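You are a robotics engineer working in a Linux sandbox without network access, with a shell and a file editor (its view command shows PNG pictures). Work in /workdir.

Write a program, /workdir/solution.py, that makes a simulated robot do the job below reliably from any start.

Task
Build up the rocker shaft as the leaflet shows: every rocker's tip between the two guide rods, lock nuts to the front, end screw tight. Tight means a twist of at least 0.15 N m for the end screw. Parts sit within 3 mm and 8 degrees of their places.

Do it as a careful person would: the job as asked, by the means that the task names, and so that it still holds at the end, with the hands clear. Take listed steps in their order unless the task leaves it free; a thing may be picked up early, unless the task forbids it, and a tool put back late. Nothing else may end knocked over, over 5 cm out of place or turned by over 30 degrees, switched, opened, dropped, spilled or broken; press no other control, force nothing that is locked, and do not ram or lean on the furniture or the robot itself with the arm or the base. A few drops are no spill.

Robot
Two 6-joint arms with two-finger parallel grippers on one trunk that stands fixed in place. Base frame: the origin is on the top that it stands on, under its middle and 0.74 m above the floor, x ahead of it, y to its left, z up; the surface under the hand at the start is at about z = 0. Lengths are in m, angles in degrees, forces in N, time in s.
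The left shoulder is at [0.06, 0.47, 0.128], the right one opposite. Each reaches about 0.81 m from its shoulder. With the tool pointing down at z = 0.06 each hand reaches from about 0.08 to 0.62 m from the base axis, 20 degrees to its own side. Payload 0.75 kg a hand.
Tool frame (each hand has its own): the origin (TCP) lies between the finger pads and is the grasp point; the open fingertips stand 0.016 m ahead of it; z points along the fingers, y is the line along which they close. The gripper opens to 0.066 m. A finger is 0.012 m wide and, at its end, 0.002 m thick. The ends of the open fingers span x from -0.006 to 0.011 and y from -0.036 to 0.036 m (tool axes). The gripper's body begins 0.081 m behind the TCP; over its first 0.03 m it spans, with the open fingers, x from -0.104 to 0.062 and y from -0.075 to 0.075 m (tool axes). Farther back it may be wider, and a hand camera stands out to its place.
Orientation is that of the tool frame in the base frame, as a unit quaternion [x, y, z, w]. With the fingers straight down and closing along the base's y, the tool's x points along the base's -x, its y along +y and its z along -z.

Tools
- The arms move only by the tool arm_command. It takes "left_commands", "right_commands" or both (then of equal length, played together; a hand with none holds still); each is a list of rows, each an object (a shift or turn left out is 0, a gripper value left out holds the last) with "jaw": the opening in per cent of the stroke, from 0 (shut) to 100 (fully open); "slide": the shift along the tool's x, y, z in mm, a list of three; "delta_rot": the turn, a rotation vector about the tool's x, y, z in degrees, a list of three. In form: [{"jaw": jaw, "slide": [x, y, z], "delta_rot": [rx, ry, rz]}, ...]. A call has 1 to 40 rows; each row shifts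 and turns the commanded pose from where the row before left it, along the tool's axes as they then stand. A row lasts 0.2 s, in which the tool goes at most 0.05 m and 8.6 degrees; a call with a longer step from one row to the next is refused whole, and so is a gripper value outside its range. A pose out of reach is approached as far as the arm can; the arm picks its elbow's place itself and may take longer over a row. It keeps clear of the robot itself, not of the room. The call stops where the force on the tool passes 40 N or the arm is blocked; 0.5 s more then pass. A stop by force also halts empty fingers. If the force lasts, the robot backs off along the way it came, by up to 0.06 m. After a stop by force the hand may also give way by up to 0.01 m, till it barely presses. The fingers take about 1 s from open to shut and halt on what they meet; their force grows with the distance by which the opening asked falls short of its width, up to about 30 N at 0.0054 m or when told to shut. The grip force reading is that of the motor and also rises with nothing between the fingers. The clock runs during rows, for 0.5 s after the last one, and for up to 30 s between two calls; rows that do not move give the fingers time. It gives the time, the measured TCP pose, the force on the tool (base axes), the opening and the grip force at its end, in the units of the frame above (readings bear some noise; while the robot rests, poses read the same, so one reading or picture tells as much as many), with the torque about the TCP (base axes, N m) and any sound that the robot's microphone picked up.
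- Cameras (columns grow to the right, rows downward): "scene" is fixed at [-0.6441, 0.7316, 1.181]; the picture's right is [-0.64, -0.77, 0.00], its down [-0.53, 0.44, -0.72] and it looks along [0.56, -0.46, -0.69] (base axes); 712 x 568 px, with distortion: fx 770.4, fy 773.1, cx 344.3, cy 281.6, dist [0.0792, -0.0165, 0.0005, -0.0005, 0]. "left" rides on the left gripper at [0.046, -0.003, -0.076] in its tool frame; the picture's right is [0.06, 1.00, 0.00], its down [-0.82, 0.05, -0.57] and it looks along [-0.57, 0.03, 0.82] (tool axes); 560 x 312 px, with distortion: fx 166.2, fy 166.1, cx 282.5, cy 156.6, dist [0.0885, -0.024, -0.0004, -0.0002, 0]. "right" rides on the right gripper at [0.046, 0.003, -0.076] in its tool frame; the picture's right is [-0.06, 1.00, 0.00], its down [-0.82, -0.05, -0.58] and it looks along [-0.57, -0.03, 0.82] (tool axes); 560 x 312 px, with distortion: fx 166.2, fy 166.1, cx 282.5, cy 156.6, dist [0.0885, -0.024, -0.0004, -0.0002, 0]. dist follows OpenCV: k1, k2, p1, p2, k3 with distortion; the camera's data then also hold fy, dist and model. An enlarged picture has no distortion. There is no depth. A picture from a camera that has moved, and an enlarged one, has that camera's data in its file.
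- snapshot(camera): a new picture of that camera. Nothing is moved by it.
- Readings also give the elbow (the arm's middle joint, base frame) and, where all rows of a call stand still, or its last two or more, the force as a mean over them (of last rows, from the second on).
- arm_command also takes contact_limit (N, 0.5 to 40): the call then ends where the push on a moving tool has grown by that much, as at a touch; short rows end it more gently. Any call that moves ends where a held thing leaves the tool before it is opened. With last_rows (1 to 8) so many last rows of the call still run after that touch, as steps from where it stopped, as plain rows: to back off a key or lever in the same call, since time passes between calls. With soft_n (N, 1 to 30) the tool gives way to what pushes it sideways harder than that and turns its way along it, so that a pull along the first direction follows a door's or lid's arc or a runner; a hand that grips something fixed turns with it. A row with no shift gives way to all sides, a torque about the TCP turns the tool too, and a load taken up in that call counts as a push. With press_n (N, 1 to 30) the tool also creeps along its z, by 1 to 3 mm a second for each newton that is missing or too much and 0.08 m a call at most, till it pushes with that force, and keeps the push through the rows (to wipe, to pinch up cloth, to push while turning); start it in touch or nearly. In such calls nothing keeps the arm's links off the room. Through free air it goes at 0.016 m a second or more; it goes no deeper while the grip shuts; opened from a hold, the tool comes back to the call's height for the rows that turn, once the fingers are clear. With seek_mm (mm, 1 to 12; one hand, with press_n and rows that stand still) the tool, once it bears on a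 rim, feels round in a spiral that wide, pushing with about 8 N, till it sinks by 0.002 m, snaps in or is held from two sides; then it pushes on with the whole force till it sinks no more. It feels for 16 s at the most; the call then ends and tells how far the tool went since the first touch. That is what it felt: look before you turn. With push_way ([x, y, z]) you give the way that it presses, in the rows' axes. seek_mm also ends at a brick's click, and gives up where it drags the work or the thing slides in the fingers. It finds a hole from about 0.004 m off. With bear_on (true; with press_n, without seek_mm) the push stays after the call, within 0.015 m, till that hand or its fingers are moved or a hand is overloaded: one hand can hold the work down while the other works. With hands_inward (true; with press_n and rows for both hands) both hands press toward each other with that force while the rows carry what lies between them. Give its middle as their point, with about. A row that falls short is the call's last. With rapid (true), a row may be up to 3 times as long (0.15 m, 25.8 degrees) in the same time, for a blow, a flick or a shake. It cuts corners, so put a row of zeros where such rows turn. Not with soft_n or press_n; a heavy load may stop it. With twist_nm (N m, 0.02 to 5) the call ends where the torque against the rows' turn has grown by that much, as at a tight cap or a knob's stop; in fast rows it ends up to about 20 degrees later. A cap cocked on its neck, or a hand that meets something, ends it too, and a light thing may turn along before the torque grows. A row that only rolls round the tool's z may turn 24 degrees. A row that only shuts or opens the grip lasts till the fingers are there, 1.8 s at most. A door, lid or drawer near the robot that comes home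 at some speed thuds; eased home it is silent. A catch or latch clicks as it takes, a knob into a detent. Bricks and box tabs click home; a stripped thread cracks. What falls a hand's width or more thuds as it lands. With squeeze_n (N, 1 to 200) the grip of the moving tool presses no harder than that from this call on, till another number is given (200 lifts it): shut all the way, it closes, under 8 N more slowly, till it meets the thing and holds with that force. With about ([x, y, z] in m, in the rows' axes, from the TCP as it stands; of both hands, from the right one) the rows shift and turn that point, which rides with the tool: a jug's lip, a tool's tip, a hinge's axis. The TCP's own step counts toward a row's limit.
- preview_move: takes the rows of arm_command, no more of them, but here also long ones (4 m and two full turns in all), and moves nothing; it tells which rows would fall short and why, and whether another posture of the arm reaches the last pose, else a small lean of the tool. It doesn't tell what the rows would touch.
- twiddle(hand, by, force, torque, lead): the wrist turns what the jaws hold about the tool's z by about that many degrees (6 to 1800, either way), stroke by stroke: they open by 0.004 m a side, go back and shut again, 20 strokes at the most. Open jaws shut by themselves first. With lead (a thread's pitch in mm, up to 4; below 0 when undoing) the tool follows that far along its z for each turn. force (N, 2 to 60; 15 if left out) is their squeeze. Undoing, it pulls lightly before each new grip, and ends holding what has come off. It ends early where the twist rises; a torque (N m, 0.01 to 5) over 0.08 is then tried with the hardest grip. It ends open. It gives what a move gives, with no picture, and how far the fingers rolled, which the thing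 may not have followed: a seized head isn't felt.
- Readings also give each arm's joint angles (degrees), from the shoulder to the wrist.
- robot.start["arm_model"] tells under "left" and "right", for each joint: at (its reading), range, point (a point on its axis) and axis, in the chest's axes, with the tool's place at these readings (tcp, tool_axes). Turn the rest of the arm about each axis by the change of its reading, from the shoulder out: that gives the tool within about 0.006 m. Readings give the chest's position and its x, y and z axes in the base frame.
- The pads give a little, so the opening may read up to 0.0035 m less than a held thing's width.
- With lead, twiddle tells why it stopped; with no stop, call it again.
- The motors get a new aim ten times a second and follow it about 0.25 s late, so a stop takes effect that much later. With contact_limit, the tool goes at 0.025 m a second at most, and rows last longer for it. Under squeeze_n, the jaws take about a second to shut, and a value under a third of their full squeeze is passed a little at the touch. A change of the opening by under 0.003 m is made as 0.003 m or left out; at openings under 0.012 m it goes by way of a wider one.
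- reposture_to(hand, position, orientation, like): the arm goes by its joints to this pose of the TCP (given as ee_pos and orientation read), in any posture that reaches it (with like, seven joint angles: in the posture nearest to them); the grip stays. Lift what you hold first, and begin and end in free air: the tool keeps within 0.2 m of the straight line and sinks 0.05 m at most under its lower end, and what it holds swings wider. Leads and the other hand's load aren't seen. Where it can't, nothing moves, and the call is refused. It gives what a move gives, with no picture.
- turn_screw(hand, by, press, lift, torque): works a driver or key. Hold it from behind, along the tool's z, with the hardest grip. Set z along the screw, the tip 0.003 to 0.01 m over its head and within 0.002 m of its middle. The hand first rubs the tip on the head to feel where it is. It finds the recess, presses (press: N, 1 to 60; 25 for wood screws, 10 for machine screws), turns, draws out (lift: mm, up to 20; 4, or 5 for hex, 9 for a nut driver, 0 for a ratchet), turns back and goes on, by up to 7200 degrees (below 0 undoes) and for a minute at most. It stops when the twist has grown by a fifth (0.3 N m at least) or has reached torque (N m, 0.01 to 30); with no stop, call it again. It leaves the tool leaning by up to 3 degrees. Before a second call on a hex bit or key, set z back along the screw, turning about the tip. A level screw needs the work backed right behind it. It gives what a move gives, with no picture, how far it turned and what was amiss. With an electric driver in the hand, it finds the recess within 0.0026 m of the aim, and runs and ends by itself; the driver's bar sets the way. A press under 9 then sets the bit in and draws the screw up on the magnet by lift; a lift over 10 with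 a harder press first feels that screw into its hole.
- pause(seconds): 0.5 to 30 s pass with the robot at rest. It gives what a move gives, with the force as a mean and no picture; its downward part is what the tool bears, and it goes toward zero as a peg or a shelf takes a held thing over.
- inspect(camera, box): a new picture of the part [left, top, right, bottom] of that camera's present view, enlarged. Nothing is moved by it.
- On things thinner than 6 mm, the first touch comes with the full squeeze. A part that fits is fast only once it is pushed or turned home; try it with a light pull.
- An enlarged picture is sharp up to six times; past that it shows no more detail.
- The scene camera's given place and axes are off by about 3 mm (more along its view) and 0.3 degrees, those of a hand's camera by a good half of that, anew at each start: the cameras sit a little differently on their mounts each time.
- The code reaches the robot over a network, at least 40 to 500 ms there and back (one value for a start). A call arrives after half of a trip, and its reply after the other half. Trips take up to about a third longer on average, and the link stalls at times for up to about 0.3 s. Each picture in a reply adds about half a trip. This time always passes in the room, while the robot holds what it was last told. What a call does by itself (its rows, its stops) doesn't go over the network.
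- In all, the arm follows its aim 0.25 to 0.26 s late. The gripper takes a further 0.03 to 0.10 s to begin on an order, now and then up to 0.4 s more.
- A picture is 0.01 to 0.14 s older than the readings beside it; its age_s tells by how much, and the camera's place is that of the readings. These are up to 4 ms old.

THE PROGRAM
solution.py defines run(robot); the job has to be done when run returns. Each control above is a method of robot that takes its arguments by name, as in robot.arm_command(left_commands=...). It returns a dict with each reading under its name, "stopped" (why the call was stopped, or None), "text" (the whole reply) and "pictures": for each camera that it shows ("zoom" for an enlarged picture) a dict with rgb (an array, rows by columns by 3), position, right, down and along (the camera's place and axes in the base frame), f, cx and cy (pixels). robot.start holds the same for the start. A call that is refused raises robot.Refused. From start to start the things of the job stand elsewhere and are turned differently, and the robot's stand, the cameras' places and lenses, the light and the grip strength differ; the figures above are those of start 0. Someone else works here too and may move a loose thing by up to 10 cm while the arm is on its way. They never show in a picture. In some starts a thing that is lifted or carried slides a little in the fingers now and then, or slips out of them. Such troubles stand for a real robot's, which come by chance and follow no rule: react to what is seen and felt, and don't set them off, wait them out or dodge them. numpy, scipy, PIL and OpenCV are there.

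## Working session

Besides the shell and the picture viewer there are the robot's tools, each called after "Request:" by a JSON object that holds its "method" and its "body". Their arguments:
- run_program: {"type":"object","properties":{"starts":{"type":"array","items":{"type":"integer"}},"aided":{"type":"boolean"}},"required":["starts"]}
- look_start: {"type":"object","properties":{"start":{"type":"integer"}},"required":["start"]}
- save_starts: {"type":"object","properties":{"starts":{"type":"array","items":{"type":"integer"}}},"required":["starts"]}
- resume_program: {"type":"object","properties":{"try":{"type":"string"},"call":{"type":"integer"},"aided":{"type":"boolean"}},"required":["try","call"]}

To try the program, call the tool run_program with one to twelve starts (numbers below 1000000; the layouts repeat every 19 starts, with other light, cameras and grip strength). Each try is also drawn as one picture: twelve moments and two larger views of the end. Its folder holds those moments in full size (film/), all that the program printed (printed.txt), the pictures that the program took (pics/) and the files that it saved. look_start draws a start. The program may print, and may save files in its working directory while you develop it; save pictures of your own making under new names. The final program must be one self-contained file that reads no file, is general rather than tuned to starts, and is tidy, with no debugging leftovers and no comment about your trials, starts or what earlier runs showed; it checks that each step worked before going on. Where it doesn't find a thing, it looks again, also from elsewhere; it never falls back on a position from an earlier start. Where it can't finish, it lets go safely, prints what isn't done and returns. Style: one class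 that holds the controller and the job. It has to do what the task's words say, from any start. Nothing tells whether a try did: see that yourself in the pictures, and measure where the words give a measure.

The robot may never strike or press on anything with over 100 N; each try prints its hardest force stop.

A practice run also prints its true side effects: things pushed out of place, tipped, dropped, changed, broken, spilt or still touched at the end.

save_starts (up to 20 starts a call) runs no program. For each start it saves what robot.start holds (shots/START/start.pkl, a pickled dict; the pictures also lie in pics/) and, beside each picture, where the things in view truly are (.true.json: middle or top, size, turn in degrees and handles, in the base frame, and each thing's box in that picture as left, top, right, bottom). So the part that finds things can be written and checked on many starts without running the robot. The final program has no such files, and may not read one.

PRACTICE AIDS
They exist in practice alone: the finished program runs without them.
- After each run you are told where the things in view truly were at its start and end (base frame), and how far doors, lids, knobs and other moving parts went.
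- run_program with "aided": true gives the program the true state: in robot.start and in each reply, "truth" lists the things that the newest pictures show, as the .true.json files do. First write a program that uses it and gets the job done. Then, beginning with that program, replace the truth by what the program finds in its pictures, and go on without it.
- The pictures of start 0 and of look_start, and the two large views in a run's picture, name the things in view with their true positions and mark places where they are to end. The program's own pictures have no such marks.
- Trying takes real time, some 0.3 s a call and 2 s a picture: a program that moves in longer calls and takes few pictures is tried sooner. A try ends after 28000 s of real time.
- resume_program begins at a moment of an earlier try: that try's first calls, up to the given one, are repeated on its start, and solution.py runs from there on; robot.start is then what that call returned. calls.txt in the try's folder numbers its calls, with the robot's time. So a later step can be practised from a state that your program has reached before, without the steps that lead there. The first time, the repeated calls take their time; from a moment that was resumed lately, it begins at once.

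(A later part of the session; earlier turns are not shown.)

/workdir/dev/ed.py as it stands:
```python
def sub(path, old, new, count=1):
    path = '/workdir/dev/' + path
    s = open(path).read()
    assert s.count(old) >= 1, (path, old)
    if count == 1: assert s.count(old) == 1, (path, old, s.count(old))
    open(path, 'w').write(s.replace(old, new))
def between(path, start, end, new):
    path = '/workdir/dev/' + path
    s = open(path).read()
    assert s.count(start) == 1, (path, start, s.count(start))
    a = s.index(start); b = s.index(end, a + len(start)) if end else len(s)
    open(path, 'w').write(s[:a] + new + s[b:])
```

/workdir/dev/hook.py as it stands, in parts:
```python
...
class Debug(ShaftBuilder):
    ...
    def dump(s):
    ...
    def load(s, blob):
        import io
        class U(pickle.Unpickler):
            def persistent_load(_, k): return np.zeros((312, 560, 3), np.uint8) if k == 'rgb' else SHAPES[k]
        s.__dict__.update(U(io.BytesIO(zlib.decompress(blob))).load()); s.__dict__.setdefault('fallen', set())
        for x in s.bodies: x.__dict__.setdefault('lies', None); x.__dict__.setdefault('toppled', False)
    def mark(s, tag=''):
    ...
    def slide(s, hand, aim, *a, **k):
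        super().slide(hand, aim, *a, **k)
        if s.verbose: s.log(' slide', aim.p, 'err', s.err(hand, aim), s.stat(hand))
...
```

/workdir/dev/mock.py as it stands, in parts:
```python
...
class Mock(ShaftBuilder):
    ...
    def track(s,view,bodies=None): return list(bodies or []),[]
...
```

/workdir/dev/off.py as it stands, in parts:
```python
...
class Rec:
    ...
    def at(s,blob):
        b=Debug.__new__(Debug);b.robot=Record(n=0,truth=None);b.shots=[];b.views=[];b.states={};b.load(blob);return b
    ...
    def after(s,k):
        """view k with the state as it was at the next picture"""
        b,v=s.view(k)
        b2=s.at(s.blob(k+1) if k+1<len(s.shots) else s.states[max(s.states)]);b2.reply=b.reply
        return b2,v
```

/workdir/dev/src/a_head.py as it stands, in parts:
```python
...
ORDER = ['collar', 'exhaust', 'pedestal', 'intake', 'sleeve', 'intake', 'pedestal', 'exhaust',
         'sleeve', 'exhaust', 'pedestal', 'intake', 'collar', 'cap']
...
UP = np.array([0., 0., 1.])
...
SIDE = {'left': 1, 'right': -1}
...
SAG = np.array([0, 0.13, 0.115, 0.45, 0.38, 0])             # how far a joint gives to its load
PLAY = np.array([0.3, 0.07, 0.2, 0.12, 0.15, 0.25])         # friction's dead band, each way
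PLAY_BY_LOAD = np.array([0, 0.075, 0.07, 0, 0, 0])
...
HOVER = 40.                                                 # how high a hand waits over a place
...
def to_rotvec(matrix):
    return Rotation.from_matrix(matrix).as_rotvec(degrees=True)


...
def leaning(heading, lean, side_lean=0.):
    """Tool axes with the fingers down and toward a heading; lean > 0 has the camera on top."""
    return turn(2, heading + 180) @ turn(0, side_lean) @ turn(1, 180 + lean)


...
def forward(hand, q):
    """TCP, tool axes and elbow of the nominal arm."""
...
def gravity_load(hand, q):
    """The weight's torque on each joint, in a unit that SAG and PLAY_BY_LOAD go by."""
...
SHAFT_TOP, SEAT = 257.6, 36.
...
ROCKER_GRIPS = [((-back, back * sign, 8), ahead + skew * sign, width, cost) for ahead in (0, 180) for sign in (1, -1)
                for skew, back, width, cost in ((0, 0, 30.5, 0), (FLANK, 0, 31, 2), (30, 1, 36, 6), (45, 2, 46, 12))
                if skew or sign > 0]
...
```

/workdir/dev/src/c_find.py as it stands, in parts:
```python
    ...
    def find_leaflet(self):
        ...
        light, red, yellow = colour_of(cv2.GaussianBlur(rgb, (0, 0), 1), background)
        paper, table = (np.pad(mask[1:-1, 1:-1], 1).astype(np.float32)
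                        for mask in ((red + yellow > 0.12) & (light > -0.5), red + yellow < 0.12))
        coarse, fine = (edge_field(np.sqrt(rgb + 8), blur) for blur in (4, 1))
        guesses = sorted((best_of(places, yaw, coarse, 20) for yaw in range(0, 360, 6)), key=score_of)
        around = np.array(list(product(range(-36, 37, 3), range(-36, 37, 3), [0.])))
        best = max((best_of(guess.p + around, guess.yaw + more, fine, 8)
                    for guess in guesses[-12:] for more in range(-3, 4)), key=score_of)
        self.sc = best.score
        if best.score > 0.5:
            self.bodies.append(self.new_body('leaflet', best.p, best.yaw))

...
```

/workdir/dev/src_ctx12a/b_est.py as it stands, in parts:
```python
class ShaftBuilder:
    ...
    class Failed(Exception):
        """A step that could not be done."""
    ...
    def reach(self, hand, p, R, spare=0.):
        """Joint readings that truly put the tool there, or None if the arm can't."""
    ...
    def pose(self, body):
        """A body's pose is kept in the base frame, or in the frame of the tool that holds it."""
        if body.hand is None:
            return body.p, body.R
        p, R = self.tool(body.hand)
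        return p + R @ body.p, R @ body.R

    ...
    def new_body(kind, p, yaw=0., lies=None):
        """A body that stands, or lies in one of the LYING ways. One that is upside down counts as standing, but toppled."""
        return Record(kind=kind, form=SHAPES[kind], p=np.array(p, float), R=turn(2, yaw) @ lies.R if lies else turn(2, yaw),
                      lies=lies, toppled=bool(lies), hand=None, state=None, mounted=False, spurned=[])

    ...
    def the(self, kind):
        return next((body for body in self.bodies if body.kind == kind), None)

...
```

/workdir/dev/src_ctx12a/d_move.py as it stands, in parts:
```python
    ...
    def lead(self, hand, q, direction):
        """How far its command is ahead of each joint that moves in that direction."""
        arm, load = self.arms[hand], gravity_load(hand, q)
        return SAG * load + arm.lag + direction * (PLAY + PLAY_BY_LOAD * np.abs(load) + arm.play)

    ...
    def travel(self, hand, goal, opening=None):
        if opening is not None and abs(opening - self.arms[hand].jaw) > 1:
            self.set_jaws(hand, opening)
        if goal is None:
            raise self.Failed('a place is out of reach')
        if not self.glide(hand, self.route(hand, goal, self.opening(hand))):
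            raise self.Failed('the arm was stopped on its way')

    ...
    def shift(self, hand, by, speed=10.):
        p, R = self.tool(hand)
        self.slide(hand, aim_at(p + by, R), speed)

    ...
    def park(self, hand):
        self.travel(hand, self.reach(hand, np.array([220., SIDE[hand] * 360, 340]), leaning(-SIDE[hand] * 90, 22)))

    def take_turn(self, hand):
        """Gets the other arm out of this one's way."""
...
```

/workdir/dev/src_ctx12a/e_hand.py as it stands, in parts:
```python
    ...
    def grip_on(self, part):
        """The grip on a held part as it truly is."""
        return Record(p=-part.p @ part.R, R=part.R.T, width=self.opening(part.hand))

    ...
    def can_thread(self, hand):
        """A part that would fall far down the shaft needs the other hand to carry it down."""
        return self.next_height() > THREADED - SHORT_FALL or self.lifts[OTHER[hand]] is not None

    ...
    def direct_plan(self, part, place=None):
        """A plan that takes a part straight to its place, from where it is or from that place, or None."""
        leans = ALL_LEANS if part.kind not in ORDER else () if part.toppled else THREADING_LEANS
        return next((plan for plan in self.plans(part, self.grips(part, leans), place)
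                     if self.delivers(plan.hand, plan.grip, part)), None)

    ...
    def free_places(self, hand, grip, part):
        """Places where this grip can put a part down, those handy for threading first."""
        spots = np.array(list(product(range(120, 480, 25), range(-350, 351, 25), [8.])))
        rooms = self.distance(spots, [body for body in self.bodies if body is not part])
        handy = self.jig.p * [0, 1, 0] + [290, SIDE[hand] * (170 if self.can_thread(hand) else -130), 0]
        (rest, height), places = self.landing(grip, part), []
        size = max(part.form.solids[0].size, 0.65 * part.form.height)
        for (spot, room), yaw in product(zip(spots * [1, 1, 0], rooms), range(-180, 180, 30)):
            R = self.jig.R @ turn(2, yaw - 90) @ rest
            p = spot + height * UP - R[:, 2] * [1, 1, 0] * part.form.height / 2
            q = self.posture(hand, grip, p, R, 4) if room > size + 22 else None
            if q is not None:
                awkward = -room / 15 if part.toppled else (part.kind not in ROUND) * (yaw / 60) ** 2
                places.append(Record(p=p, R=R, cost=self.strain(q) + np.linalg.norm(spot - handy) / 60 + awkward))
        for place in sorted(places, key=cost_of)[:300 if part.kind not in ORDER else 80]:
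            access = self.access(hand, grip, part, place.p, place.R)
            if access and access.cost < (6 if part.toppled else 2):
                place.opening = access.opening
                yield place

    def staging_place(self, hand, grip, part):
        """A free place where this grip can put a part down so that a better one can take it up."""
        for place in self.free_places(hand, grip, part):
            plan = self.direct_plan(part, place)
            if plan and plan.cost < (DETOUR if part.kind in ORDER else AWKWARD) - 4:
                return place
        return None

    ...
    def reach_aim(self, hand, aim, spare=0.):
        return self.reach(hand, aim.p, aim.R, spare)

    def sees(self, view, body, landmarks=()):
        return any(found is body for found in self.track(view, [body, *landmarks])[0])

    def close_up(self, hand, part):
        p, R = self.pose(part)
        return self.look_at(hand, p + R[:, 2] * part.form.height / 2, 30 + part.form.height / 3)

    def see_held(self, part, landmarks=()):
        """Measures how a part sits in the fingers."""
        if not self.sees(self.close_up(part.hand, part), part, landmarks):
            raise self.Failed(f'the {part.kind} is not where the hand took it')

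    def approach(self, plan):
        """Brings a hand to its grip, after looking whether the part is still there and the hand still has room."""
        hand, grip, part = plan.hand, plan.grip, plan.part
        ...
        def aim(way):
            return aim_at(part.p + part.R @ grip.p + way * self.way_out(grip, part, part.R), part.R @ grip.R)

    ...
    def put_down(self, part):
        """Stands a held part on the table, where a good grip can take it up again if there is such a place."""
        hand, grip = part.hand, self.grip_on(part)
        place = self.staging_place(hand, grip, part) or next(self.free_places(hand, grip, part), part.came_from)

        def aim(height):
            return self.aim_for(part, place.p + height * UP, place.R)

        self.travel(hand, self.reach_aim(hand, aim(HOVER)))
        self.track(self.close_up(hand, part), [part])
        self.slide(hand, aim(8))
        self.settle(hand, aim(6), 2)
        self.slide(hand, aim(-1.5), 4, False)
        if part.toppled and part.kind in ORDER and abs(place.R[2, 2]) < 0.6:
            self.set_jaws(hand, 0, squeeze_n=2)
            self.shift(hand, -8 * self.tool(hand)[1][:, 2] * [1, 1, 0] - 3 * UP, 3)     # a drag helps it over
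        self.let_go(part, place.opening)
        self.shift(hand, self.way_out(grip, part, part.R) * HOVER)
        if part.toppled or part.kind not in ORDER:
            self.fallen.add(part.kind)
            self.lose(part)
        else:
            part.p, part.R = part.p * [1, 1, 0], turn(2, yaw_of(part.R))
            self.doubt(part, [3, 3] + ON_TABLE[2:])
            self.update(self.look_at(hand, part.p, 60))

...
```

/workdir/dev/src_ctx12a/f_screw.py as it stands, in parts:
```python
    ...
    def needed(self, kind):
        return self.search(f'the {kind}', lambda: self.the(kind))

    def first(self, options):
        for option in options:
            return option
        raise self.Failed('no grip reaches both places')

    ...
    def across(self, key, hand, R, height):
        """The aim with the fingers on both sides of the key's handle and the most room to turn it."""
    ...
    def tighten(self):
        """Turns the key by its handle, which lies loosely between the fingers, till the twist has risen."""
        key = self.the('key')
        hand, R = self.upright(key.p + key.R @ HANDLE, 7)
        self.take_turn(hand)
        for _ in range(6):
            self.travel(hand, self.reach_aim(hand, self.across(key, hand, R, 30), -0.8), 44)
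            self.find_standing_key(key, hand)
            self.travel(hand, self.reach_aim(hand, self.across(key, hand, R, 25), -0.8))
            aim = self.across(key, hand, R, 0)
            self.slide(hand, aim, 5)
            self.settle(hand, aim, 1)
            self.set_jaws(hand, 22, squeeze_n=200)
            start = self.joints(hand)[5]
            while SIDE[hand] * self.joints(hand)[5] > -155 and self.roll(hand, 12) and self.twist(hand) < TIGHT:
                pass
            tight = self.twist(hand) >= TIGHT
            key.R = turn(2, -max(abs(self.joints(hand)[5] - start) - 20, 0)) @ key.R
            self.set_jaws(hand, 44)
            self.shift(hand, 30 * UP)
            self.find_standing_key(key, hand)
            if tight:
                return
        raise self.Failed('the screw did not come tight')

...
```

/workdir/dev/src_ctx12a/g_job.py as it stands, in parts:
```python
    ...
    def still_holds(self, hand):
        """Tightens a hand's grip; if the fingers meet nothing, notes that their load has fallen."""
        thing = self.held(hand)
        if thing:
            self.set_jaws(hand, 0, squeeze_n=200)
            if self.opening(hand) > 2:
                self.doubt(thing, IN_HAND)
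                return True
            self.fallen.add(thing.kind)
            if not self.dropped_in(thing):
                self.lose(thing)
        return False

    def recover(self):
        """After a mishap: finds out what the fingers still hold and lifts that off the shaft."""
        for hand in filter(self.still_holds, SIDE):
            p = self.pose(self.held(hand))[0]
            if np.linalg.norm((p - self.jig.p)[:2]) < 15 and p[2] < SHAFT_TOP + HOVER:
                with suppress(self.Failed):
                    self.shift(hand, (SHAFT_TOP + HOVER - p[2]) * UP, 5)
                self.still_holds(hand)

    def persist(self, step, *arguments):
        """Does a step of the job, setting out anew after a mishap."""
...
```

```bash
cd /workdir/dev; python3 - <<'E'
from off import *
r=Rec('040_start104')
for n in list(r.states)[::5]+list(r.states)[-4:]:
    b=r.at(r.states[n]);a=b.arms['right'];print(n,'lag',a.lag,'play',a.play)
M=[m for m in r.moves if m[0]=='right' and m[1] is not None]
for m in M[-34:]:
    hand,cmd,q,goal,prev,ok,held,who=m
    print(who[:6].ljust(6),'step',np.clip(goal-prev,-9.9,9.9).round(1),'short',(goal-q).round(2),'cmd-q',(cmd-q).round(1), 'q',q.round(0) if who=='travel' else '')
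E
```

```text
0 lag [0. 0. 0. 0. 0. 0.] play [0. 0. 0. 0. 0. 0.]
117 lag [-0.13 -0.03  0.04  0.35  0.13 -0.18] play [ 0.03 -0.03  0.04 -0.   -0.    0.08]
272 lag [-0.    0.2  -0.27 -0.06  0.17  0.16] play [ 0.04  0.03  0.1  -0.03  0.    0.1 ]
376 lag [ 0.2   0.3  -0.59 -0.13  0.13  0.66] play [ 0.04  0.09  0.12 -0.03  0.03  0.05]
469 lag [ 0.37  0.24 -0.48 -0.17  0.12  0.85] play [-0.1   0.16  0.16  0.2  -0.08  0.18]
555 lag [ 0.39  0.19 -0.64  0.06 -0.04  0.88] play [-0.08  0.2   0.06  0.09  0.    0.07]
648 lag [ 0.15  0.58 -0.74  0.21  0.37  0.75] play [-0.05  0.02  0.14  0.12  0.04  0.11]
960 lag [ 0.58  0.61 -0.78 -0.03  0.28  0.88] play [0.2  0.7  0.81 0.02 0.18 0.17]
806 lag [ 0.17  1.42 -2.25 -0.01  1.24  0.46] play [-0.03  0.38  0.62 -0.11  0.23  0.04]
919 lag [ 0.35  1.24 -2.07 -0.08  1.06  0.64] play [-0.12  0.47  0.71 -0.14  0.14  0.13]
958 lag [ 0.4   0.56 -0.96  0.1   0.46  0.7 ] play [ 0.11  0.72  0.9  -0.05  0.27  0.08]
960 lag [ 0.58  0.61 -0.78 -0.03  0.28  0.88] play [0.2  0.7  0.81 0.02 0.18 0.17]
nudge  step [ 0.  -4.5  9.7  0.  -8.2 -1.2] short [-0.07  0.42 -1.47  0.12  0.11  0.16] cmd-q [ 0.4 -0.2 -2.5 -0.   0.8  0.3] q 
nudge  step [ 0.   0.8 -1.5  0.   0.   0. ] short [ 0.   -0.97  1.01 -0.12  0.1   0.05] cmd-q [ 0.4  0.9 -3.2 -0.2  0.9  0.3] q 
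nudge  step [-0.2 -1.   1.2  0.   0.   1. ] short [-0.05 -0.26 -0.47 -0.02 -0.34  0.03] cmd-q [-0.1 -0.8 -1.7 -0.2  0.5  0.9] q 
nudge  step [ 0.   0.  -0.9  0.   0.  -0.6] short [-0.02  0.33  0.72  0.24  0.06 -0.24] cmd-q [-0.2 -0.4 -3.3  0.1  0.6 -0.1] q 
nudge  step [0.  0.3 0.8 0.  0.  0.8] short [ 0.05 -0.27 -0.62  0.06  0.42 -0.27] cmd-q [-0.1  1.2 -1.9  0.1  1.   0.6] q 
nudge  step [ 0.  -0.3  0.3  0.   0.   0.3] short [-0.02  0.22 -0.62 -0.14  0.1   0.1 ] cmd-q [-0.1 -0.5 -2.2 -0.   1.1  0.8] q 
nudge  step [ 0.   0.2  0.3  0.   0.  -0.2] short [ 0.17 -0.07  0.08 -0.39  0.    0.28] cmd-q [ 0.   1.3 -1.5 -0.4  1.1  0.3] q 
slide  step [ 0.2  4.7 -9.9 -0.1  9.9 -0.6] short [ 0.    0.08 -0.33  0.11 -0.4   0.31] cmd-q [ 0.4  1.5 -4.1  0.   1.2  0.3] q 
travel step [-9.9 -9.9  9.9  9.9  8.8  9.9] short [ 1.34 -1.11  1.7  -0.23 -1.99  1.49] cmd-q [ 1.2 -0.5  0.1 -0.1 -0.4  2.2] q [ 12. -32.  99.  21. 107. 106.]
travel step [ 9.9  9.9 -9.9 -9.9 -9.9 -9.9] short [-0.38 -0.27  0.6  -0.08  0.21 -0.4 ] cmd-q [ 0.2  1.1 -3.2 -0.2  0.8 -0.1] q [ 74.  17.  39. -10.  94.  15.]
slide  step [-1.   0.   4.6  0.3 -4.   0.1] short [-0.58  0.08 -1.57  0.12  0.32 -0.44] cmd-q [-0.5  1.1 -2.9 -0.1  1.   0.5] q 
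nudge  step [-0.5  0.  -1.6  0.   0.2 -0.2] short [-0.17 -0.13  0.69 -0.1  -0.56  0.29] cmd-q [-0.3  1.  -3.  -0.2  0.7  0.3] q 
nudge  step [-0.2  0.2  0.   0.   0.   0.2] short [-0.1  -0.01  0.09 -0.07  0.1  -0.3 ] cmd-q [-0.3  1.2 -2.9 -0.2  0.8  0.5] q 
slide  step [-0.4 -0.2  3.   0.2 -2.9 -0.3] short [-0.05  0.75 -0.52  0.01 -0.17  0.16] cmd-q [-0.3 -0.3 -2.  -0.1  0.6  0.3] q 
nudge  step [ 0.   0.9 -0.7  0.   0.   0.2] short [-0.03 -0.02  0.09  0.16  0.17 -0.12] cmd-q [-0.4  1.3 -3.4  0.   0.7  0.6] q 
slide  step [ 0.   3.7 -9.9 -0.   6.5 -0.9] short [ 0.04  0.64 -1.54 -0.07  0.88 -0.44] cmd-q [-0.3  1.9 -5.  -0.1  1.8 -0.3] q 
travel step [-9.9 -9.9  9.9  9.9 -9.9 -9.9] short [ 0.12 -1.11  2.13  0.48 -1.27  0.17] cmd-q [-0.2 -1.2  0.4  0.6 -0.2  0.1] q [   9.   -1.  112.   27.   81. -121.]
nudge  step [ 0.6  1.   1.3  0.  -2.4  0. ] short [ 0.46 -1.94  1.85 -0.16 -1.18  0.76] cmd-q [ 0.7 -0.3  0.4  0.5 -0.4  0.9] q 
nudge  step [ 0.4 -1.5  2.3  0.  -1.8  0. ] short [ 0.38 -1.16  1.63  0.01 -1.    0.05] cmd-q [ 0.8 -1.7  0.4  0.5 -0.5  0.9] q 
nudge  step [ 0.3 -0.4  0.8  0.   0.  -0.4] short [ 0.14 -0.39  0.87  0.    0.25  0.5 ] cmd-q [ 0.8 -1.2 -0.1  0.5 -0.3  0.5] q 
nudge  step [ 0.2 -0.6  1.1  0.   0.   0.6] short [ 0.1  -0.53  1.07  0.05 -0.06  0.46] cmd-q [ 0.8 -1.5  0.4  0.5 -0.3  1.2] q 
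nudge  step [ 0.1 -0.5  1.   0.   0.   0.5] short [ 0.14 -0.25  0.87 -0.09 -0.02  0.36] cmd-q [ 0.9 -1.5  0.5  0.4 -0.3  1.3] q 
nudge  step [ 0.   0.7  0.8  0.   0.  -0.5] short [ 0.02 -0.49  0.6  -0.35 -0.15  0.09] cmd-q [ 0.9  0.6  0.5  0.1 -0.5  0.5] q 
nudge  step [-0.2 -1.6  2.4  0.  -2.1  0. ] short [ 0.08 -0.04  0.65  0.13 -0.86  0.32] cmd-q [ 0.  -1.3  0.5  0.2 -0.6  0.8] q 
nudge  step [ 0.2  0.7 -0.3  0.   0.   0.4] short [ 0.   -1.44  2.21  0.03  0.28  0.32] cmd-q [ 0.8 -0.4 -0.9  0.2 -0.4  1.4] q 
nudge  step [-0.3 -2.8  4.5  0.   0.  -0.4] short [ 0.31 -0.04  0.81  0.17  0.01  0.51] cmd-q [ 0.3 -1.3  0.7  0.4 -0.3  0.9] q 
nudge  step [0.7 0.  0.6 0.  0.  0.9] short [ 0.05  0.32  0.53  0.04 -0.17 -0.22] cmd-q [ 0.8 -1.   0.4  0.4 -0.5  0.9] q 
nudge  step [ 0.   0.6  0.2  0.   0.  -0.4] short [-0.01 -1.43  0.18 -0.05  0.17  0.42] cmd-q [ 0.8 -0.4  0.   0.4 -0.3  0.8] q 
nudge  step [ 0.2 -2.1  1.7  0.  -2.3  0.7] short [-0.   -0.05  0.33 -0.11 -0.74  0.29] cmd-q [ 0.8 -1.3  0.2  0.3 -0.5  1.4] q 
nudge  step [ 0.   0.7  0.8  0.  -1.7 -0.5] short [-0.03 -1.34  0.69  0.03 -1.17  0.4 ] cmd-q [ 0.8 -0.3  0.6  0.3 -0.9  0.8] q 
nudge  step [ 0.2 -0.8  1.3  0.  -2.4  0. ] short [-0.05 -0.2   0.58  0.06 -0.9  -0.05] cmd-q [ 0.7 -1.5  0.4  0.4 -0.7  0.7] q 
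nudge  step [ 0.   1.5  0.   0.  -0.7 -0.4] short [ 0.05 -1.26 -0.09 -0.46 -0.76  0.56] cmd-q [ 0.8 -0.2  0.4 -0.1 -0.5  1. ] q 
slide  step [-3.1 -1.6 -5.5 -1.7  7.5  0.9] short [ 0.11 -0.21  2.61  0.07 -1.34 -0.14] cmd-q [ 0.  -1.6 -0.5  0.2 -0.1  1. ] q 
travel step [ 6.  -9.9 -9.4 -4.4  9.9  9.9] short [ 0.74  0.16  1.88 -0.45 -1.4   1.39] cmd-q [ 1.6 -0.4 -1.  -0.3 -0.6  2.4] q [ 12. -33.  99.  21. 107. 107.]
```

```bash
cd /workdir/dev; cat > lead.py <<'E'
from off import *
def data(run):
    r=Rec(run);out={}
    for hand in SIDE:
        rows=[]
        for h,cmd,q,goal,prev,ok,held,who in r.moves:
            if h!=hand or cmd is None or not ok: continue
            rows.append((cmd-q,gravity_load(hand,q),np.sign(goal-prev)*(np.abs(goal-prev)>0.08),np.abs(goal-prev),q,who,goal-q,held))
        out[hand]=rows
    return out
if __name__=='__main__':
    D={}
    for d in sorted(glob.glob('/workdir/runs/040_start*')+glob.glob('/workdir/runs/037_start*')+glob.glob('/workdir/runs/039_start*')):
        try: D[d.split('/')[-1]]=data(d.split('/')[-1])
        except Exception as e: print(d,e)
    pickle.dump(D,open('/tmp/lead.pkl','wb'))
E
python3 lead.py; python3 - <<'E'
from off import *
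D=pickle.load(open('/tmp/lead.pkl','rb'))
for j in range(6):
    C=[]
    for run,d in D.items():
        for hand,rows in d.items():
            R=[x for x in rows if x[5] in('travel','slide') and x[3][j]>1.5]
            if len(R)<30: continue
            y=np.array([x[0][j] for x in R]);L=np.array([x[1][j] for x in R]);s=np.array([x[2][j] for x in R])
            A=np.c_[np.ones(len(y)),L,s,s*np.abs(L)];w=np.ones(len(y))
            for _ in range(4):
                c=np.linalg.solve(A.T*w@A+np.diag([0,1e-3,0,3]),A.T@(w*y));e=y-A@c;w=1/(1+(e/0.4)**2)
            C.append(np.r_[c,1.48*np.median(abs(e)),L.mean(),L.std()])
            if j in(1,2) and run in('040_start104','040_start105'): print(run,hand,j,C[-1])
    C=np.array(C);print('J',j+1,'mean',C.mean(0).round(3),'sd',C.std(0).round(3))
E
```

```text
J 1 mean [-0.02  0.    0.31  0.    0.17  0.    0.  ] sd [0.05 0.   0.05 0.   0.05 0.   0.  ]
040_start104 left 1 [ 0.04  0.14  0.21  0.06  0.21 -6.35  2.25]
040_start104 right 1 [ 0.09  0.13  0.14  0.08  0.31 -6.52  2.38]
040_start105 left 1 [-0.12  0.1   0.04  0.08  0.13 -4.85  1.86]
040_start105 right 1 [ 0.08  0.14  0.07  0.08  0.15 -6.91  2.26]
J 2 mean [ 0.04  0.14  0.13  0.07  0.16 -5.78  2.23] sd [0.08 0.01 0.07 0.01 0.04 0.81 0.3 ]
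040_start104 left 2 [-0.07  0.11  0.42  0.01  0.28 -4.63  0.52]
040_start104 right 2 [ 1.08  0.39  0.25  0.07  0.54 -4.63  0.51]
040_start105 left 2 [-0.01  0.12  0.51 -0.02  0.17 -4.49  0.64]
040_start105 right 2 [ 0.15  0.16  0.44  0.02  0.25 -4.52  0.71]
J 3 mean [ 0.03  0.13  0.32  0.03  0.21 -4.54  0.61] sd [0.29 0.07 0.16 0.04 0.07 0.12 0.08]
J 4 mean [0.   0.48 0.13 0.02 0.23 0.27 0.14] sd [0.13 0.38 0.04 0.04 0.04 0.04 0.04]
J 5 mean [-0.01  0.29  0.12  0.03  0.22 -0.08  0.34] sd [0.06 0.1  0.03 0.06 0.04 0.09 0.07]
J 6 mean [0.01 0.   0.29 0.   0.3  0.   0.  ] sd [0.09 0.   0.06 0.   0.07 0.   0.  ]
```

```bash
cd /workdir/dev; cat > drift.py <<'E'
from off import *
def offs(run,hand):
    r=Rec(run);out=[]
    for k,(h,cmd,q,goal,prev,ok,held,who) in enumerate(r.moves):
        if h!=hand or cmd is None or not ok or who!='travel': continue
        L=gravity_load(hand,q);d=np.sign(goal-prev)*(np.abs(goal-prev)>0.08)
        p,R,_=forward(hand,cmd);p2,R2,_=forward(hand,q+SAG*L+d*(PLAY+PLAY_BY_LOAD*abs(L)))
        out.append(np.r_[k,p2-p,to_rotvec(R2@R.T),q[0],q[5]])
    return np.array(out)
if __name__=='__main__':
    print(offs(sys.argv[1],sys.argv[2]).round(1))
E
python3 drift.py 040_start104 right
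```

```text
[[   0.    -1.3    0.    -0.2    0.    -0.4    0.3   12.5  109.6]
 [   4.     0.9    0.2   -1.4    0.    -0.2    0.1   64.3  154.6]
 [   5.     2.7    0.2   -1.3   -0.     0.    -0.1   62.8  154.2]
 [   6.     0.     0.1   -0.3    0.2    0.1   -0.3   13.4  107.6]
 [  10.     0.7    0.6   -0.6    0.1   -0.1   -0.2   63.6  152.2]
 [  11.     0.5    0.8   -1.2    0.     0.2   -0.1   48.3  137.9]
 [  12.    -0.9   -1.     0.6   -0.    -0.     0.2   12.7  106.4]
 [  13.    -0.3    2.7   -1.8   -0.    -0.1   -0.1   44.4   54.5]
 [  19.     1.2   -0.6   -0.2   -0.2    0.2   -0.1   63.3  150.2]
 [  36.    -0.2   -0.3   -0.2   -0.3    0.1    0.1   13.6  108. ]
 [  47.    -0.3    0.5   -0.2   -0.2   -0.4    0.1   52.8  107.2]
 [  55.     0.7    0.4   -1.1   -0.1   -0.2   -0.    13.2  107.4]
 [  58.    -1.1   -0.7   -1.2   -0.1    0.3    0.1   44.8   85.5]
 [  62.    -1.4    0.    -0.9   -0.4    0.3   -0.1   63.3  150.9]
 [  87.    -0.6   -0.3   -0.9    0.1    0.    -0.1   12.6  107.3]
 [ 114.     0.8    0.5   -0.3   -0.2    0.1    0.1   52.6  107.6]
 [ 124.     0.4    1.4   -0.4    0.     0.3    0.    61.1   -0.7]
 [ 132.     0.2   -1.2    0.1   -0.    -0.1    0.1   63.5  150.1]
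 [ 146.     1.4   -2.8   -1.7    0.2   -0.4    0.3   11.7  105.9]
 [ 171.     0.6   -1.4    0.    -0.2   -0.3    0.4   52.7  107.5]
 [ 182.     2.1   -1.4    1.6   -0.3   -0.2    0.2   34.5  104.5]
 [ 195.    -0.2   -2.1   -2.4   -0.3   -0.3    0.5   62.8  148.2]
 [ 213.     2.3   -1.7   -0.5    0.1   -0.2    0.4   12.3  106.8]
 [ 228.     0.2   -3.4    0.7   -0.1   -0.3    0.5   52.8  107.9]
 [ 239.     2.8   -1.9    2.1    0.3   -0.2    0.1   41.8   -2.5]
 [ 245.    -0.    -1.5   -2.    -0.1   -0.1    0.2   64.1  151.4]
 [ 254.     2.7   -3.4   -1.    -0.    -0.3    0.1   12.   106.4]
 [ 269.     0.5   -4.9   -0.6    0.1   -0.2    0.4   68.9   85.7]
 [ 273.     0.3   -3.5   -1.9   -0.2   -0.3    0.5   58.   116.3]
 [ 286.     2.    -1.6   -0.8   -0.    -0.1    0.4   12.6  107.2]
 [ 311.    -0.8   -4.1   -1.3    0.2   -0.1    0.3   72.5   74.6]
 [ 318.     1.5   -0.6    1.2    0.2   -0.4    0.4   62.4  147.3]
 [ 328.     2.    -1.3    2.5   -0.1   -0.3    0.2   34.3    0.4]
 [ 335.     0.7   -0.9    2.2    0.1   -0.4    0.3   63.7  150.2]
 [ 344.     1.5   -3.6   -1.1    0.    -0.1    0.3   27.8   -3.8]
 [ 355.    -1.9   -2.5   -0.9    0.2   -0.1    0.3   62.5  142.4]
 [ 365.     1.9   -4.3   -0.6    0.1   -0.3    0.4   11.6  106.3]
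 [ 385.     3.3   -2.5    0.2    0.1   -0.2    0.3    3.  -128.4]
 [ 394.    -0.7   -3.7    1.     0.1   -0.5    0.2   71.6    4.5]
 [ 427.    -0.2   -4.2   -0.4   -0.    -0.4    0.4   70.9    4.3]
 [ 436.     1.    -3.9    0.3    0.1   -0.2    0.6   11.7  106.2]
 [ 466.    -2.1   -2.7    1.2    0.3   -0.3    0.4   73.5   14.7]
 [ 473.     1.4   -1.4    1.3   -0.1   -0.4    0.4    9.2 -121. ]
 [ 491.    -0.1   -3.4   -0.2   -0.1   -0.1    1.1   12.5  106.6]]
```

```bash
cd /workdir/dev; python3 - <<'E'
from drift import *
for s in range(100,112):
    r=Rec(f'040_start{s}')
    for hand in SIDE:
        o=offs(f'040_start{s}',hand);an=[c[0] for c in r.calls if c[1]=='reposture_to' and c[2]['hand']==hand]
        rows=sum(len(c[2].get(hand+'_commands',[])) for c in r.calls if c[1]=='arm_command')
        print(s,hand[0],'first',o[:8,1:7].mean(0).round(1),'last',o[-8:,1:7].mean(0).round(1),rows,an[:6])
E
```

```text
100 l first [-0.3 -0.2 -0.5 -0.1  0.   0.1] last [ 0.2  0.3 -1.   0.2  0.   0.1] 987 [3]
100 r first [-0.   0.  -0.3 -0.  -0.1 -0.1] last [-0.1 -0.2 -0.6 -0.1 -0.1 -0. ] 1108 [1]
101 l first [-0.   0.  -0.4  0.  -0.  -0. ] last [-0.1  0.3  0.2 -0.  -0.2 -0.1] 1609 [1]
101 r first [-0.1  0.2  0.3  0.   0.   0. ] last [-0.1  0.  -0.1  0.1 -0.   0.1] 1802 [7]
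102 l first [-0.6  0.2 -0.4 -0.1 -0.  -0. ] last [-0.5 -0.1 -0.2 -0.1 -0.   0. ] 1428 [3, 600, 638]
102 r first [-0.4  0.3 -0.2  0.   0.  -0.1] last [-0.5  0.1 -0.7 -0.3 -0.  -0. ] 1936 [1]
103 l first [-0.7 -0.6 -0.3 -0.   0.1  0.1] last [ 0.1  0.1 -0.3 -0.  -0.   0. ] 2103 [1, 301]
103 r first [-1.2 -0.   0.  -0.1 -0.   0. ] last [-0.5 -0.  -0.3 -0.   0.3  0.1] 1788 [7]
104 l first [-0.5  0.5  0.   0.1  0.1  0. ] last [-0.4 -0.4 -2.2  0.4  0.2 -0.2] 2074 [3, 184, 271, 865]
104 r first [ 0.3  0.5 -0.8  0.  -0.1 -0. ] last [ 0.6 -3.3  0.4  0.1 -0.3  0.5] 1922 [1]
105 l first [-0.3  0.2 -0.5 -0.   0.2  0.1] last [-0.1  0.4  0.   0.1  0.   0. ] 1493 [1]
105 r first [ 0.1 -0.1 -0.3 -0.1 -0.   0. ] last [-0.3  0.2 -0.   0.   0.  -0. ] 1928 [7]
106 l first [-0.   0.  -0.2  0.1  0.1  0. ] last [ 0.3  0.4  0.4  0.  -0.1 -0.1] 1955 [1]
106 r first [-0.   0.7  0.1  0.   0.1  0. ] last [-0.4  0.4  0.1  0.1  0.1  0.1] 1717 [7]
107 l first [-0.5 -0.3 -0.7 -0.   0.1  0. ] last [ 0.5  0.4 -0.5  0.1 -0.   0. ] 1582 [1]
107 r first [ 0.2 -0.1 -0.2  0.  -0.  -0. ] last [ 0.1  0.3 -0.1  0.1  0.   0. ] 2029 [7]
108 l first [-0.3  0.  -0.   0.  -0.1 -0.1] last [-0.1 -0.2 -0.5  0.   0.1  0. ] 2024 [3]
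108 r first [-0.1  0.3 -0.2 -0.   0.1  0. ] last [ 1.  -0.3 -1.4 -0.2  0.1 -0.2] 2266 [1]
109 l first [-0.2  0.3 -0.3  0.1 -0.  -0. ] last [ 0.4  0.8 -0.7  0.  -0.  -0.1] 1834 [1]
109 r first [-0.   0.5  0.6 -0.   0.   0. ] last [ 0.9  0.1 -0.6 -0.1  0.1  0. ] 1899 [11]
110 l first [-0.5  0.3 -0.6  0.   0.  -0.1] last [-0.3  0.4 -0.   0.1 -0.1  0. ] 2553 [1, 777, 807, 809, 812]
110 r first [-0.3  0.4 -0.1 -0.1  0.1  0. ] last [-0.2  0.1  0.3  0.2  0.1  0. ] 1514 [7, 748]
111 l first [-0.2 -0.   0.3  0.1 -0.1  0. ] last [ 0.7 -0.5 -0.8 -0.   0.3 -0.2] 1618 [3]
111 r first [ 0.1  0.3  0.2  0.1 -0.1 -0. ] last [-0.4 -0.  -0.4  0.   0.1  0. ] 2155 [1, 275]
```

```bash
cd /workdir/dev; python3 - <<'E'
from ed import *
sub('src/c_find.py','''        self.sc = best.score
        if best.score > 0.5:''','''        if best.score > 0.8:''')
sub('src/a_head.py',"(30, 1, 36, 6), (45, 2, 46, 12))","(30, 1, 36, 6))")
sub('src/d_move.py','''        self.travel(hand, self.reach(hand, np.array([220., SIDE[hand] * 360, 340]), leaning(-SIDE[hand] * 90, 22)))
''','''        self.travel(hand, self.reach(hand, np.array([220., SIDE[hand] * 360, 340]), leaning(-SIDE[hand] * 90, 22)))
        self.arms[hand].command = None                      # so that small errors of the rows don't add up
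''')
sub('src/b_est.py',"mounted=False, spurned=[])","mounted=False, spurned=[], missed=0)")
sub('src/e_hand.py','''        if not self.sees(self.close_up(part.hand, part), part, landmarks):
            raise self.Failed(f'the {part.kind} is not where the hand took it')
''','''        if not self.sees(self.close_up(part.hand, part), part, landmarks):
            part.missed += 1
            raise self.Failed(f'the {part.kind} is not where the hand took it')
        part.missed = 0
''')
sub('src/g_job.py','''        """After a mishap: finds out what the fingers still hold and lifts that off the shaft."""''',
'''        """After a mishap: finds out what the fingers still hold and lifts that off the shaft.

        A thing that can't be made out in the fingers is set down, to be found and taken anew.
        """''')
sub('src/g_job.py','''                self.still_holds(hand)

''','''            if self.still_holds(hand) and self.held(hand).missed > 1:
                self.put_down(self.held(hand))

''')
sub('src/e_hand.py','''        handy = self.jig.p * [0, 1, 0] + [290, SIDE[hand] * (170 if self.can_thread(hand) else -130), 0]
''','''        finishes = SIDE[hand] * self.needed('block').p[1] > 0 if part.kind == 'key' else self.can_thread(hand)
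        handy = self.jig.p * [0, 1, 0] + [290, SIDE[hand] * (170 if finishes else -130), 0]
''')
sub('src/e_hand.py','''"""Places where this grip can put a part down, those handy for threading first."""''','''"""Places where this grip can put a part down, first those handy for a hand that can bring it to its place."""''')
sub('src/e_hand.py','''        if part.toppled or part.kind not in ORDER:
            self.fallen.add(part.kind)''','''        if part.toppled or part.missed or part.kind not in ORDER:
            self.fallen.add(part.kind)''')
sub('src/f_screw.py','''        for _ in range(6):
            self.travel(hand, self.reach_aim(hand, self.across(key, hand, R, 30), -0.8), 44)''','''        for _ in range(12):
            self.travel(hand, self.reach_aim(hand, self.across(key, hand, R, 30), -0.8), 44)''')
sub('hook.py',"x.__dict__.setdefault('lies', None);","x.__dict__.setdefault('missed', 0); x.__dict__.setdefault('lies', None);")
E
sed -n 22,42p src/g_job.py; python3 - <<'E'
from off import *
r=Rec('040_start110');b,v=r.after(210)
for x in b.bodies:
    if x.kind=='leaflet': x.p=np.array([449.,409,0])
k=b.the('key');g=b.grip_on(k);t=time.time()
pl=b.staging_place('left',g,k);print(pl,time.time()-t)
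print(next(b.free_places('left',g,k)))
if pl: p=b.direct_plan(k,pl);print(p.hand,p.cost,p.q)
E
```

```text
            if not self.dropped_in(thing):
                self.lose(thing)
        return False

    def recover(self):
        """After a mishap: finds out what the fingers still hold and lifts that off the shaft.

        A thing that can't be made out in the fingers is set down, to be found and taken anew.
        """
        for hand in filter(self.still_holds, SIDE):
            p = self.pose(self.held(hand))[0]
            if np.linalg.norm((p - self.jig.p)[:2]) < 15 and p[2] < SHAFT_TOP + HOVER:
                with suppress(self.Failed):
                    self.shift(hand, (SHAFT_TOP + HOVER - p[2]) * UP, 5)
            if self.still_holds(hand) and self.held(hand).missed > 1:
                self.put_down(self.held(hand))

    def persist(self, step, *arguments):
        """Does a step of the job, setting out anew after a mishap."""
        for tries_left in range(ATTEMPTS)[::-1]:
            try:
namespace(p=array([316.22, -63.87,   4.99]), R=array([[ 0.86,  0.03, -0.51],
       [-0.51,  0.06, -0.86],
       [ 0.  ,  1.  ,  0.07]]), cost=np.float64(-4.576120294065392), opening=25.5) 0.3257713317871094
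namespace(p=array([316.22, -63.87,   4.99]), R=array([[ 0.86,  0.03, -0.51],
       [-0.51,  0.06, -0.86],
       [ 0.  ,  1.  ,  0.07]]), cost=np.float64(-4.576120294065392), opening=25.5)
right 3.0538531115475482 [ 56.86  13.97 120.63   5.98  16.28  -8.95]
```

```bash
cd /workdir/dev; python3 - <<'E'
from ed import *
sub('src/b_est.py',"mounted=False, spurned=[], missed=0)","mounted=False, spurned=[])")
sub('src/e_hand.py','''            part.missed += 1
''','')
sub('src/e_hand.py','''        part.missed = 0
''','')
sub('hook.py',"x.__dict__.setdefault('missed', 0); ","")
between('src/g_job.py','''            p = self.pose(self.held(hand))[0]''','''    def persist(''','''            thing = self.held(hand)
            p = self.pose(thing)[0]
            if np.linalg.norm((p - self.jig.p)[:2]) < 15 and p[2] < SHAFT_TOP + HOVER:
                with suppress(self.Failed):
                    self.shift(hand, (SHAFT_TOP + HOVER - p[2]) * UP, 5)
            if self.still_holds(hand) and not self.sees(self.close_up(hand, thing), thing):
                self.put_down(thing)

''')
sub('src/e_hand.py','''        self.track(self.close_up(hand, part), [part])
        self.slide(hand, aim(8))''','''        seen = self.sees(self.close_up(hand, part), part)
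        self.slide(hand, aim(8))''')
sub('src/e_hand.py',"if part.toppled or part.missed or part.kind not in ORDER:","if part.toppled or part.kind not in ORDER or not seen:")
E
cat mock.py | head -70; (time python3 mock.py 0 2 3 4 5 6 7 8 9 > /tmp/m1.txt 2>&1 &) ; time python3 mock.py 10 11 12 13 14 15 16 17 18 > /tmp/m2.txt 2>&1; sleep 20; cut -c1-200 /tmp/m1.txt /tmp/m2.txt | tail -n 60
```

```text
# kinematic dry run of the whole job with perfect sight: mock.py LAYOUTS...
from t25 import *
import off,copy
off.SAG[:]=0;off.PLAY[:]=0;off.PLAY_BY_LOAD[:]=0
class Refused(Exception): pass
class Rob:
    Refused=Refused
    def __init__(s,start):
        s.start=start;s.r={k:v for k,v in start.items() if k!='pictures'};s.t=0;s.n=0;s.pics=0;s.cmd={};s.rolls=0
    def out(s):
        s.n+=1;s.t+=0.8;s.r['time_s']=s.t;return {**s.r,'stopped':None,'text':''}
    def put(s,hand,p,R):
        s.cmd[hand]=p,R;q=inverse(hand,p,R)
        if q is None or q[0]>77.5 or abs(q[5])>175 or q[4]>126: print('   !!reach',hand,q)
        s.r[hand+'_ee_pos']=p/1000;s.r[hand+'_orientation']=Rotation.from_matrix(R).as_quat();s.r[hand+'_joint angles']=np.insert(q,2,0)
    def reposture_to(s,hand,position,orientation,like):
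        s.put(hand,np.array(position)*1000,Rotation.from_quat(orientation).as_matrix());return s.out()
    def arm_command(s,squeeze_n=None,**kw):
        (k,rows),=kw.items();hand=k.split('_')[0]
        for row in rows:
            s.t+=0.2
            if 'jaw' in row:
                s.t+=0.8;w=row['jaw']*.66
                if w==0: w=s.b.width
                s.r[hand+'_gripper_width']=w/1000;continue
            assert np.linalg.norm(row['slide'])<=50 and (np.linalg.norm(row['delta_rot'])<=8.6 or np.linalg.norm(row['delta_rot'][:2])<.1),row
            p,R=s.cmd[hand];s.put(hand,p+R@row['slide'],R@from_rotvec(np.array(row['delta_rot'])))
        return s.out()
class Mock(ShaftBuilder):
    width=13
    def get_bearings(s):
        for hand in SIDE:
            s.take_turn(hand);s.travel(hand,s.pose_above(hand,s.jig.p+420*UP))
        s.survey(220)
    def photograph(s,hand,box): s.robot.pics+=1;s.robot.t+=.4;return None
    def track(s,view,bodies=None): return list(bodies or []),[]
    def update(s,view): pass
    def agreement(s,view,body): return 1.
    def lose(s,x): pass
    def rake(s,x): p=x.p.copy();super().rake(x);print('   raked',x.kind,p,x.p,'key'*bool(s.the('key').hand))
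    def pick(s,plan): s.width=plan.grip.width;super().pick(plan)
    def gauge_screw(s,screw,hand):
        screw.R=turn(2,(CAP_TOP-screw.p[2])/1.25*-360+s.phase);s.width=13
    def find_standing_key(s,key,hand): pass
    def twist(s,hand): s.robot.rolls+=1;return 0.14 if s.robot.rolls<s.nroll else 0.7
    def recover(s):
        print('   MISHAP',s.step,sys.exc_info()[1],[f.name for f in traceback.extract_tb(sys.exc_info()[2])][1:]);super().recover()
    def persist(s,step,*a):
        s.step=(step.__name__,a,len(s.stack));t=s.robot.t;c=time.process_time();super().persist(step,*a);s.times.append((step.__name__,s.robot.t-t,time.process_time()-c))
for a in sys.argv[1:]:
    i=int(a);b0=setup(i);rob=Rob(b0.robot.start);b=Mock(rob);rob.b=b;b.times=[]
    rng=np.random.default_rng(i+int(time.time()));b.phase=rng.uniform(0,60);b.nroll=rng.integers(15,45)
    b.bodies,b.jig,b.key_home=b0.bodies,b0.jig,b0.key_home
    for x in b.bodies[2:]: b.doubt(x,ON_TABLE)
    for kind in b.missing():
        while kind in b.missing(): b.keep(b.new_body(kind,(330+60*len(b.missing()),200*b.jig.R[0,0],0),yaw_of(b.jig.R)-90));print('   added',kind)
    print('==',i,flush=True)
    try: b.build()
    except Exception: traceback.print_exc(file=sys.stdout)
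    T={}
    for n,t,c in b.times: T[n]=T.get(n,0)+np.array([t,c])
    print('   t %.0f calls %d pics %d'%(rob.t,rob.n,rob.pics),' '.join(f'{n}:{t[0]:.0f}/{t[1]:.0f}' for n,t in T.items()),flush=True)
   raked intake [78.2  96.03  0.  ] [190.79 161.03   0.  ] 
The rocker shaft is built up and its end screw is tight.
   t 1193 calls 482 pics 181 get_bearings:48/1 mount:784/16 check_seat:6/0 set_screw:41/1 run_screw_down:132/0 set_key:47/1 tighten:75/1 put_key_back:55/1 clear_hands:6/0
== 6
The rocker shaft is built up and its end screw is tight.
   t 1156 calls 480 pics 178 get_bearings:49/1 mount:743/16 check_seat:6/0 set_screw:40/1 run_screw_down:132/0 set_key:45/1 tighten:77/1 put_key_back:58/1 clear_hands:6/0
== 7
The rocker shaft is built up and its end screw is tight.
   t 1127 calls 462 pics 167 get_bearings:48/1 mount:709/24 check_seat:6/0 set_screw:43/1 run_screw_down:131/0 set_key:44/1 tighten:77/1 put_key_back:59/1 clear_hands:11/0
== 8
The rocker shaft is built up and its end screw is tight.
   t 1153 calls 464 pics 178 get_bearings:49/1 mount:759/16 check_seat:6/0 set_screw:41/1 run_screw_down:131/0 set_key:47/1 tighten:49/0 put_key_back:67/1 clear_hands:6/0
== 9
The rocker shaft is built up and its end screw is tight.
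   t 1108 calls 464 pics 166 get_bearings:52/1 mount:695/13 check_seat:6/0 set_screw:40/1 run_screw_down:131/0 set_key:60/1 tighten:68/0 put_key_back:44/1 clear_hands:11/0
== 10
   MISHAP ('put_key_back', (), 14) no grip reaches both places ['put_key_back', 'first']
Trying again: no grip reaches both places
   MISHAP ('put_key_back', (), 14) no grip reaches both places ['put_key_back', 'first']
Trying again: no grip reaches both places
   MISHAP ('put_key_back', (), 14) no grip reaches both places ['put_key_back', 'first']
Trying again: no grip reaches both places
   MISHAP ('put_key_back', (), 14) no grip reaches both places ['put_key_back', 'first']
Trying again: no grip reaches both places
   MISHAP ('put_key_back', (), 14) no grip reaches both places ['put_key_back', 'first']
Trying again: no grip reaches both places
   MISHAP ('put_key_back', (), 14) no grip reaches both places ['put_key_back', 'first']
Trying again: no grip reaches both places
   MISHAP ('put_key_back', (), 14) no grip reaches both places ['put_key_back', 'first']
Stopped: no grip reaches both places. Not done: putting the key back.
   t 1106 calls 450 pics 169 get_bearings:49/1 mount:746/16 check_seat:6/0 set_screw:41/1 run_screw_down:131/0 set_key:46/1 tighten:76/1 clear_hands:12/0
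== 11
   raked exhaust [-18.07 192.77   0.  ] [ 94.51 257.77   0.  ] 
The rocker shaft is built up and its end screw is tight.
   t 1308 calls 522 pics 193 get_bearings:49/1 mount:865/19 check_seat:6/0 set_screw:43/1 run_screw_down:131/0 set_key:59/1 tighten:83/1 put_key_back:65/1 clear_hands:7/0
== 12
The rocker shaft is built up and its end screw is tight.
   t 1284 calls 528 pics 190 get_bearings:49/1 mount:826/20 check_seat:6/0 set_screw:46/1 run_screw_down:131/0 set_key:60/1 tighten:94/1 put_key_back:66/1 clear_hands:6/0
   added collar
== 13
   raked pedestal [-80.75  79.91   0.  ] [ 31.83 144.91   0.  ] key
The rocker shaft is built up and its end screw is tight.
   t 1310 calls 530 pics 199 get_bearings:53/1 mount:875/18 check_seat:6/0 set_screw:39/1 run_screw_down:137/0 set_key:51/1 tighten:89/1 put_key_back:54/1 clear_hands:6/0
== 14
The rocker shaft is built up and its end screw is tight.
   t 1219 calls 489 pics 178 get_bearings:49/1 mount:783/16 check_seat:6/0 set_screw:40/1 run_screw_down:131/0 set_key:44/1 tighten:101/1 put_key_back:58/1 clear_hands:6/0
== 15
   raked intake [83.62 76.07  0.  ] [117.27 201.64   0.  ] 
The rocker shaft is built up and its end screw is tight.
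   t 1148 calls 471 pics 175 get_bearings:49/1 mount:744/17 check_seat:6/0 set_screw:43/1 run_screw_down:131/0 set_key:59/1 tighten:54/0 put_key_back:53/1 clear_hands:9/0
== 16
The rocker shaft is built up and its end screw is tight.
   t 1150 calls 474 pics 166 get_bearings:52/1 mount:709/18 check_seat:6/0 set_screw:40/1 run_screw_down:131/0 set_key:45/1 tighten:94/1 put_key_back:66/1 clear_hands:6/0
== 17
The rocker shaft is built up and its end screw is tight.
   t 1204 calls 479 pics 178 get_bearings:49/1 mount:780/17 check_seat:6/0 set_screw:44/1 run_screw_down:131/0 set_key:44/1 tighten:79/1 put_key_back:66/1 clear_hands:6/0
== 18
   raked pedestal [-18.93 -84.94   0.  ] [ 106.64 -118.59    0.  ] 
The rocker shaft is built up and its end screw is tight.
   t 1262 calls 498 pics 181 get_bearings:49/1 mount:831/19 check_seat:6/0 set_screw:40/1 run_screw_down:132/0 set_key:42/1 tighten:106/1 put_key_back:48/1 clear_hands:9/0
real	3m59.103s
user	3m55.829s
sys	0m0.399s

real	4m0.658s
user	3m57.846s
sys	0m0.431s
```

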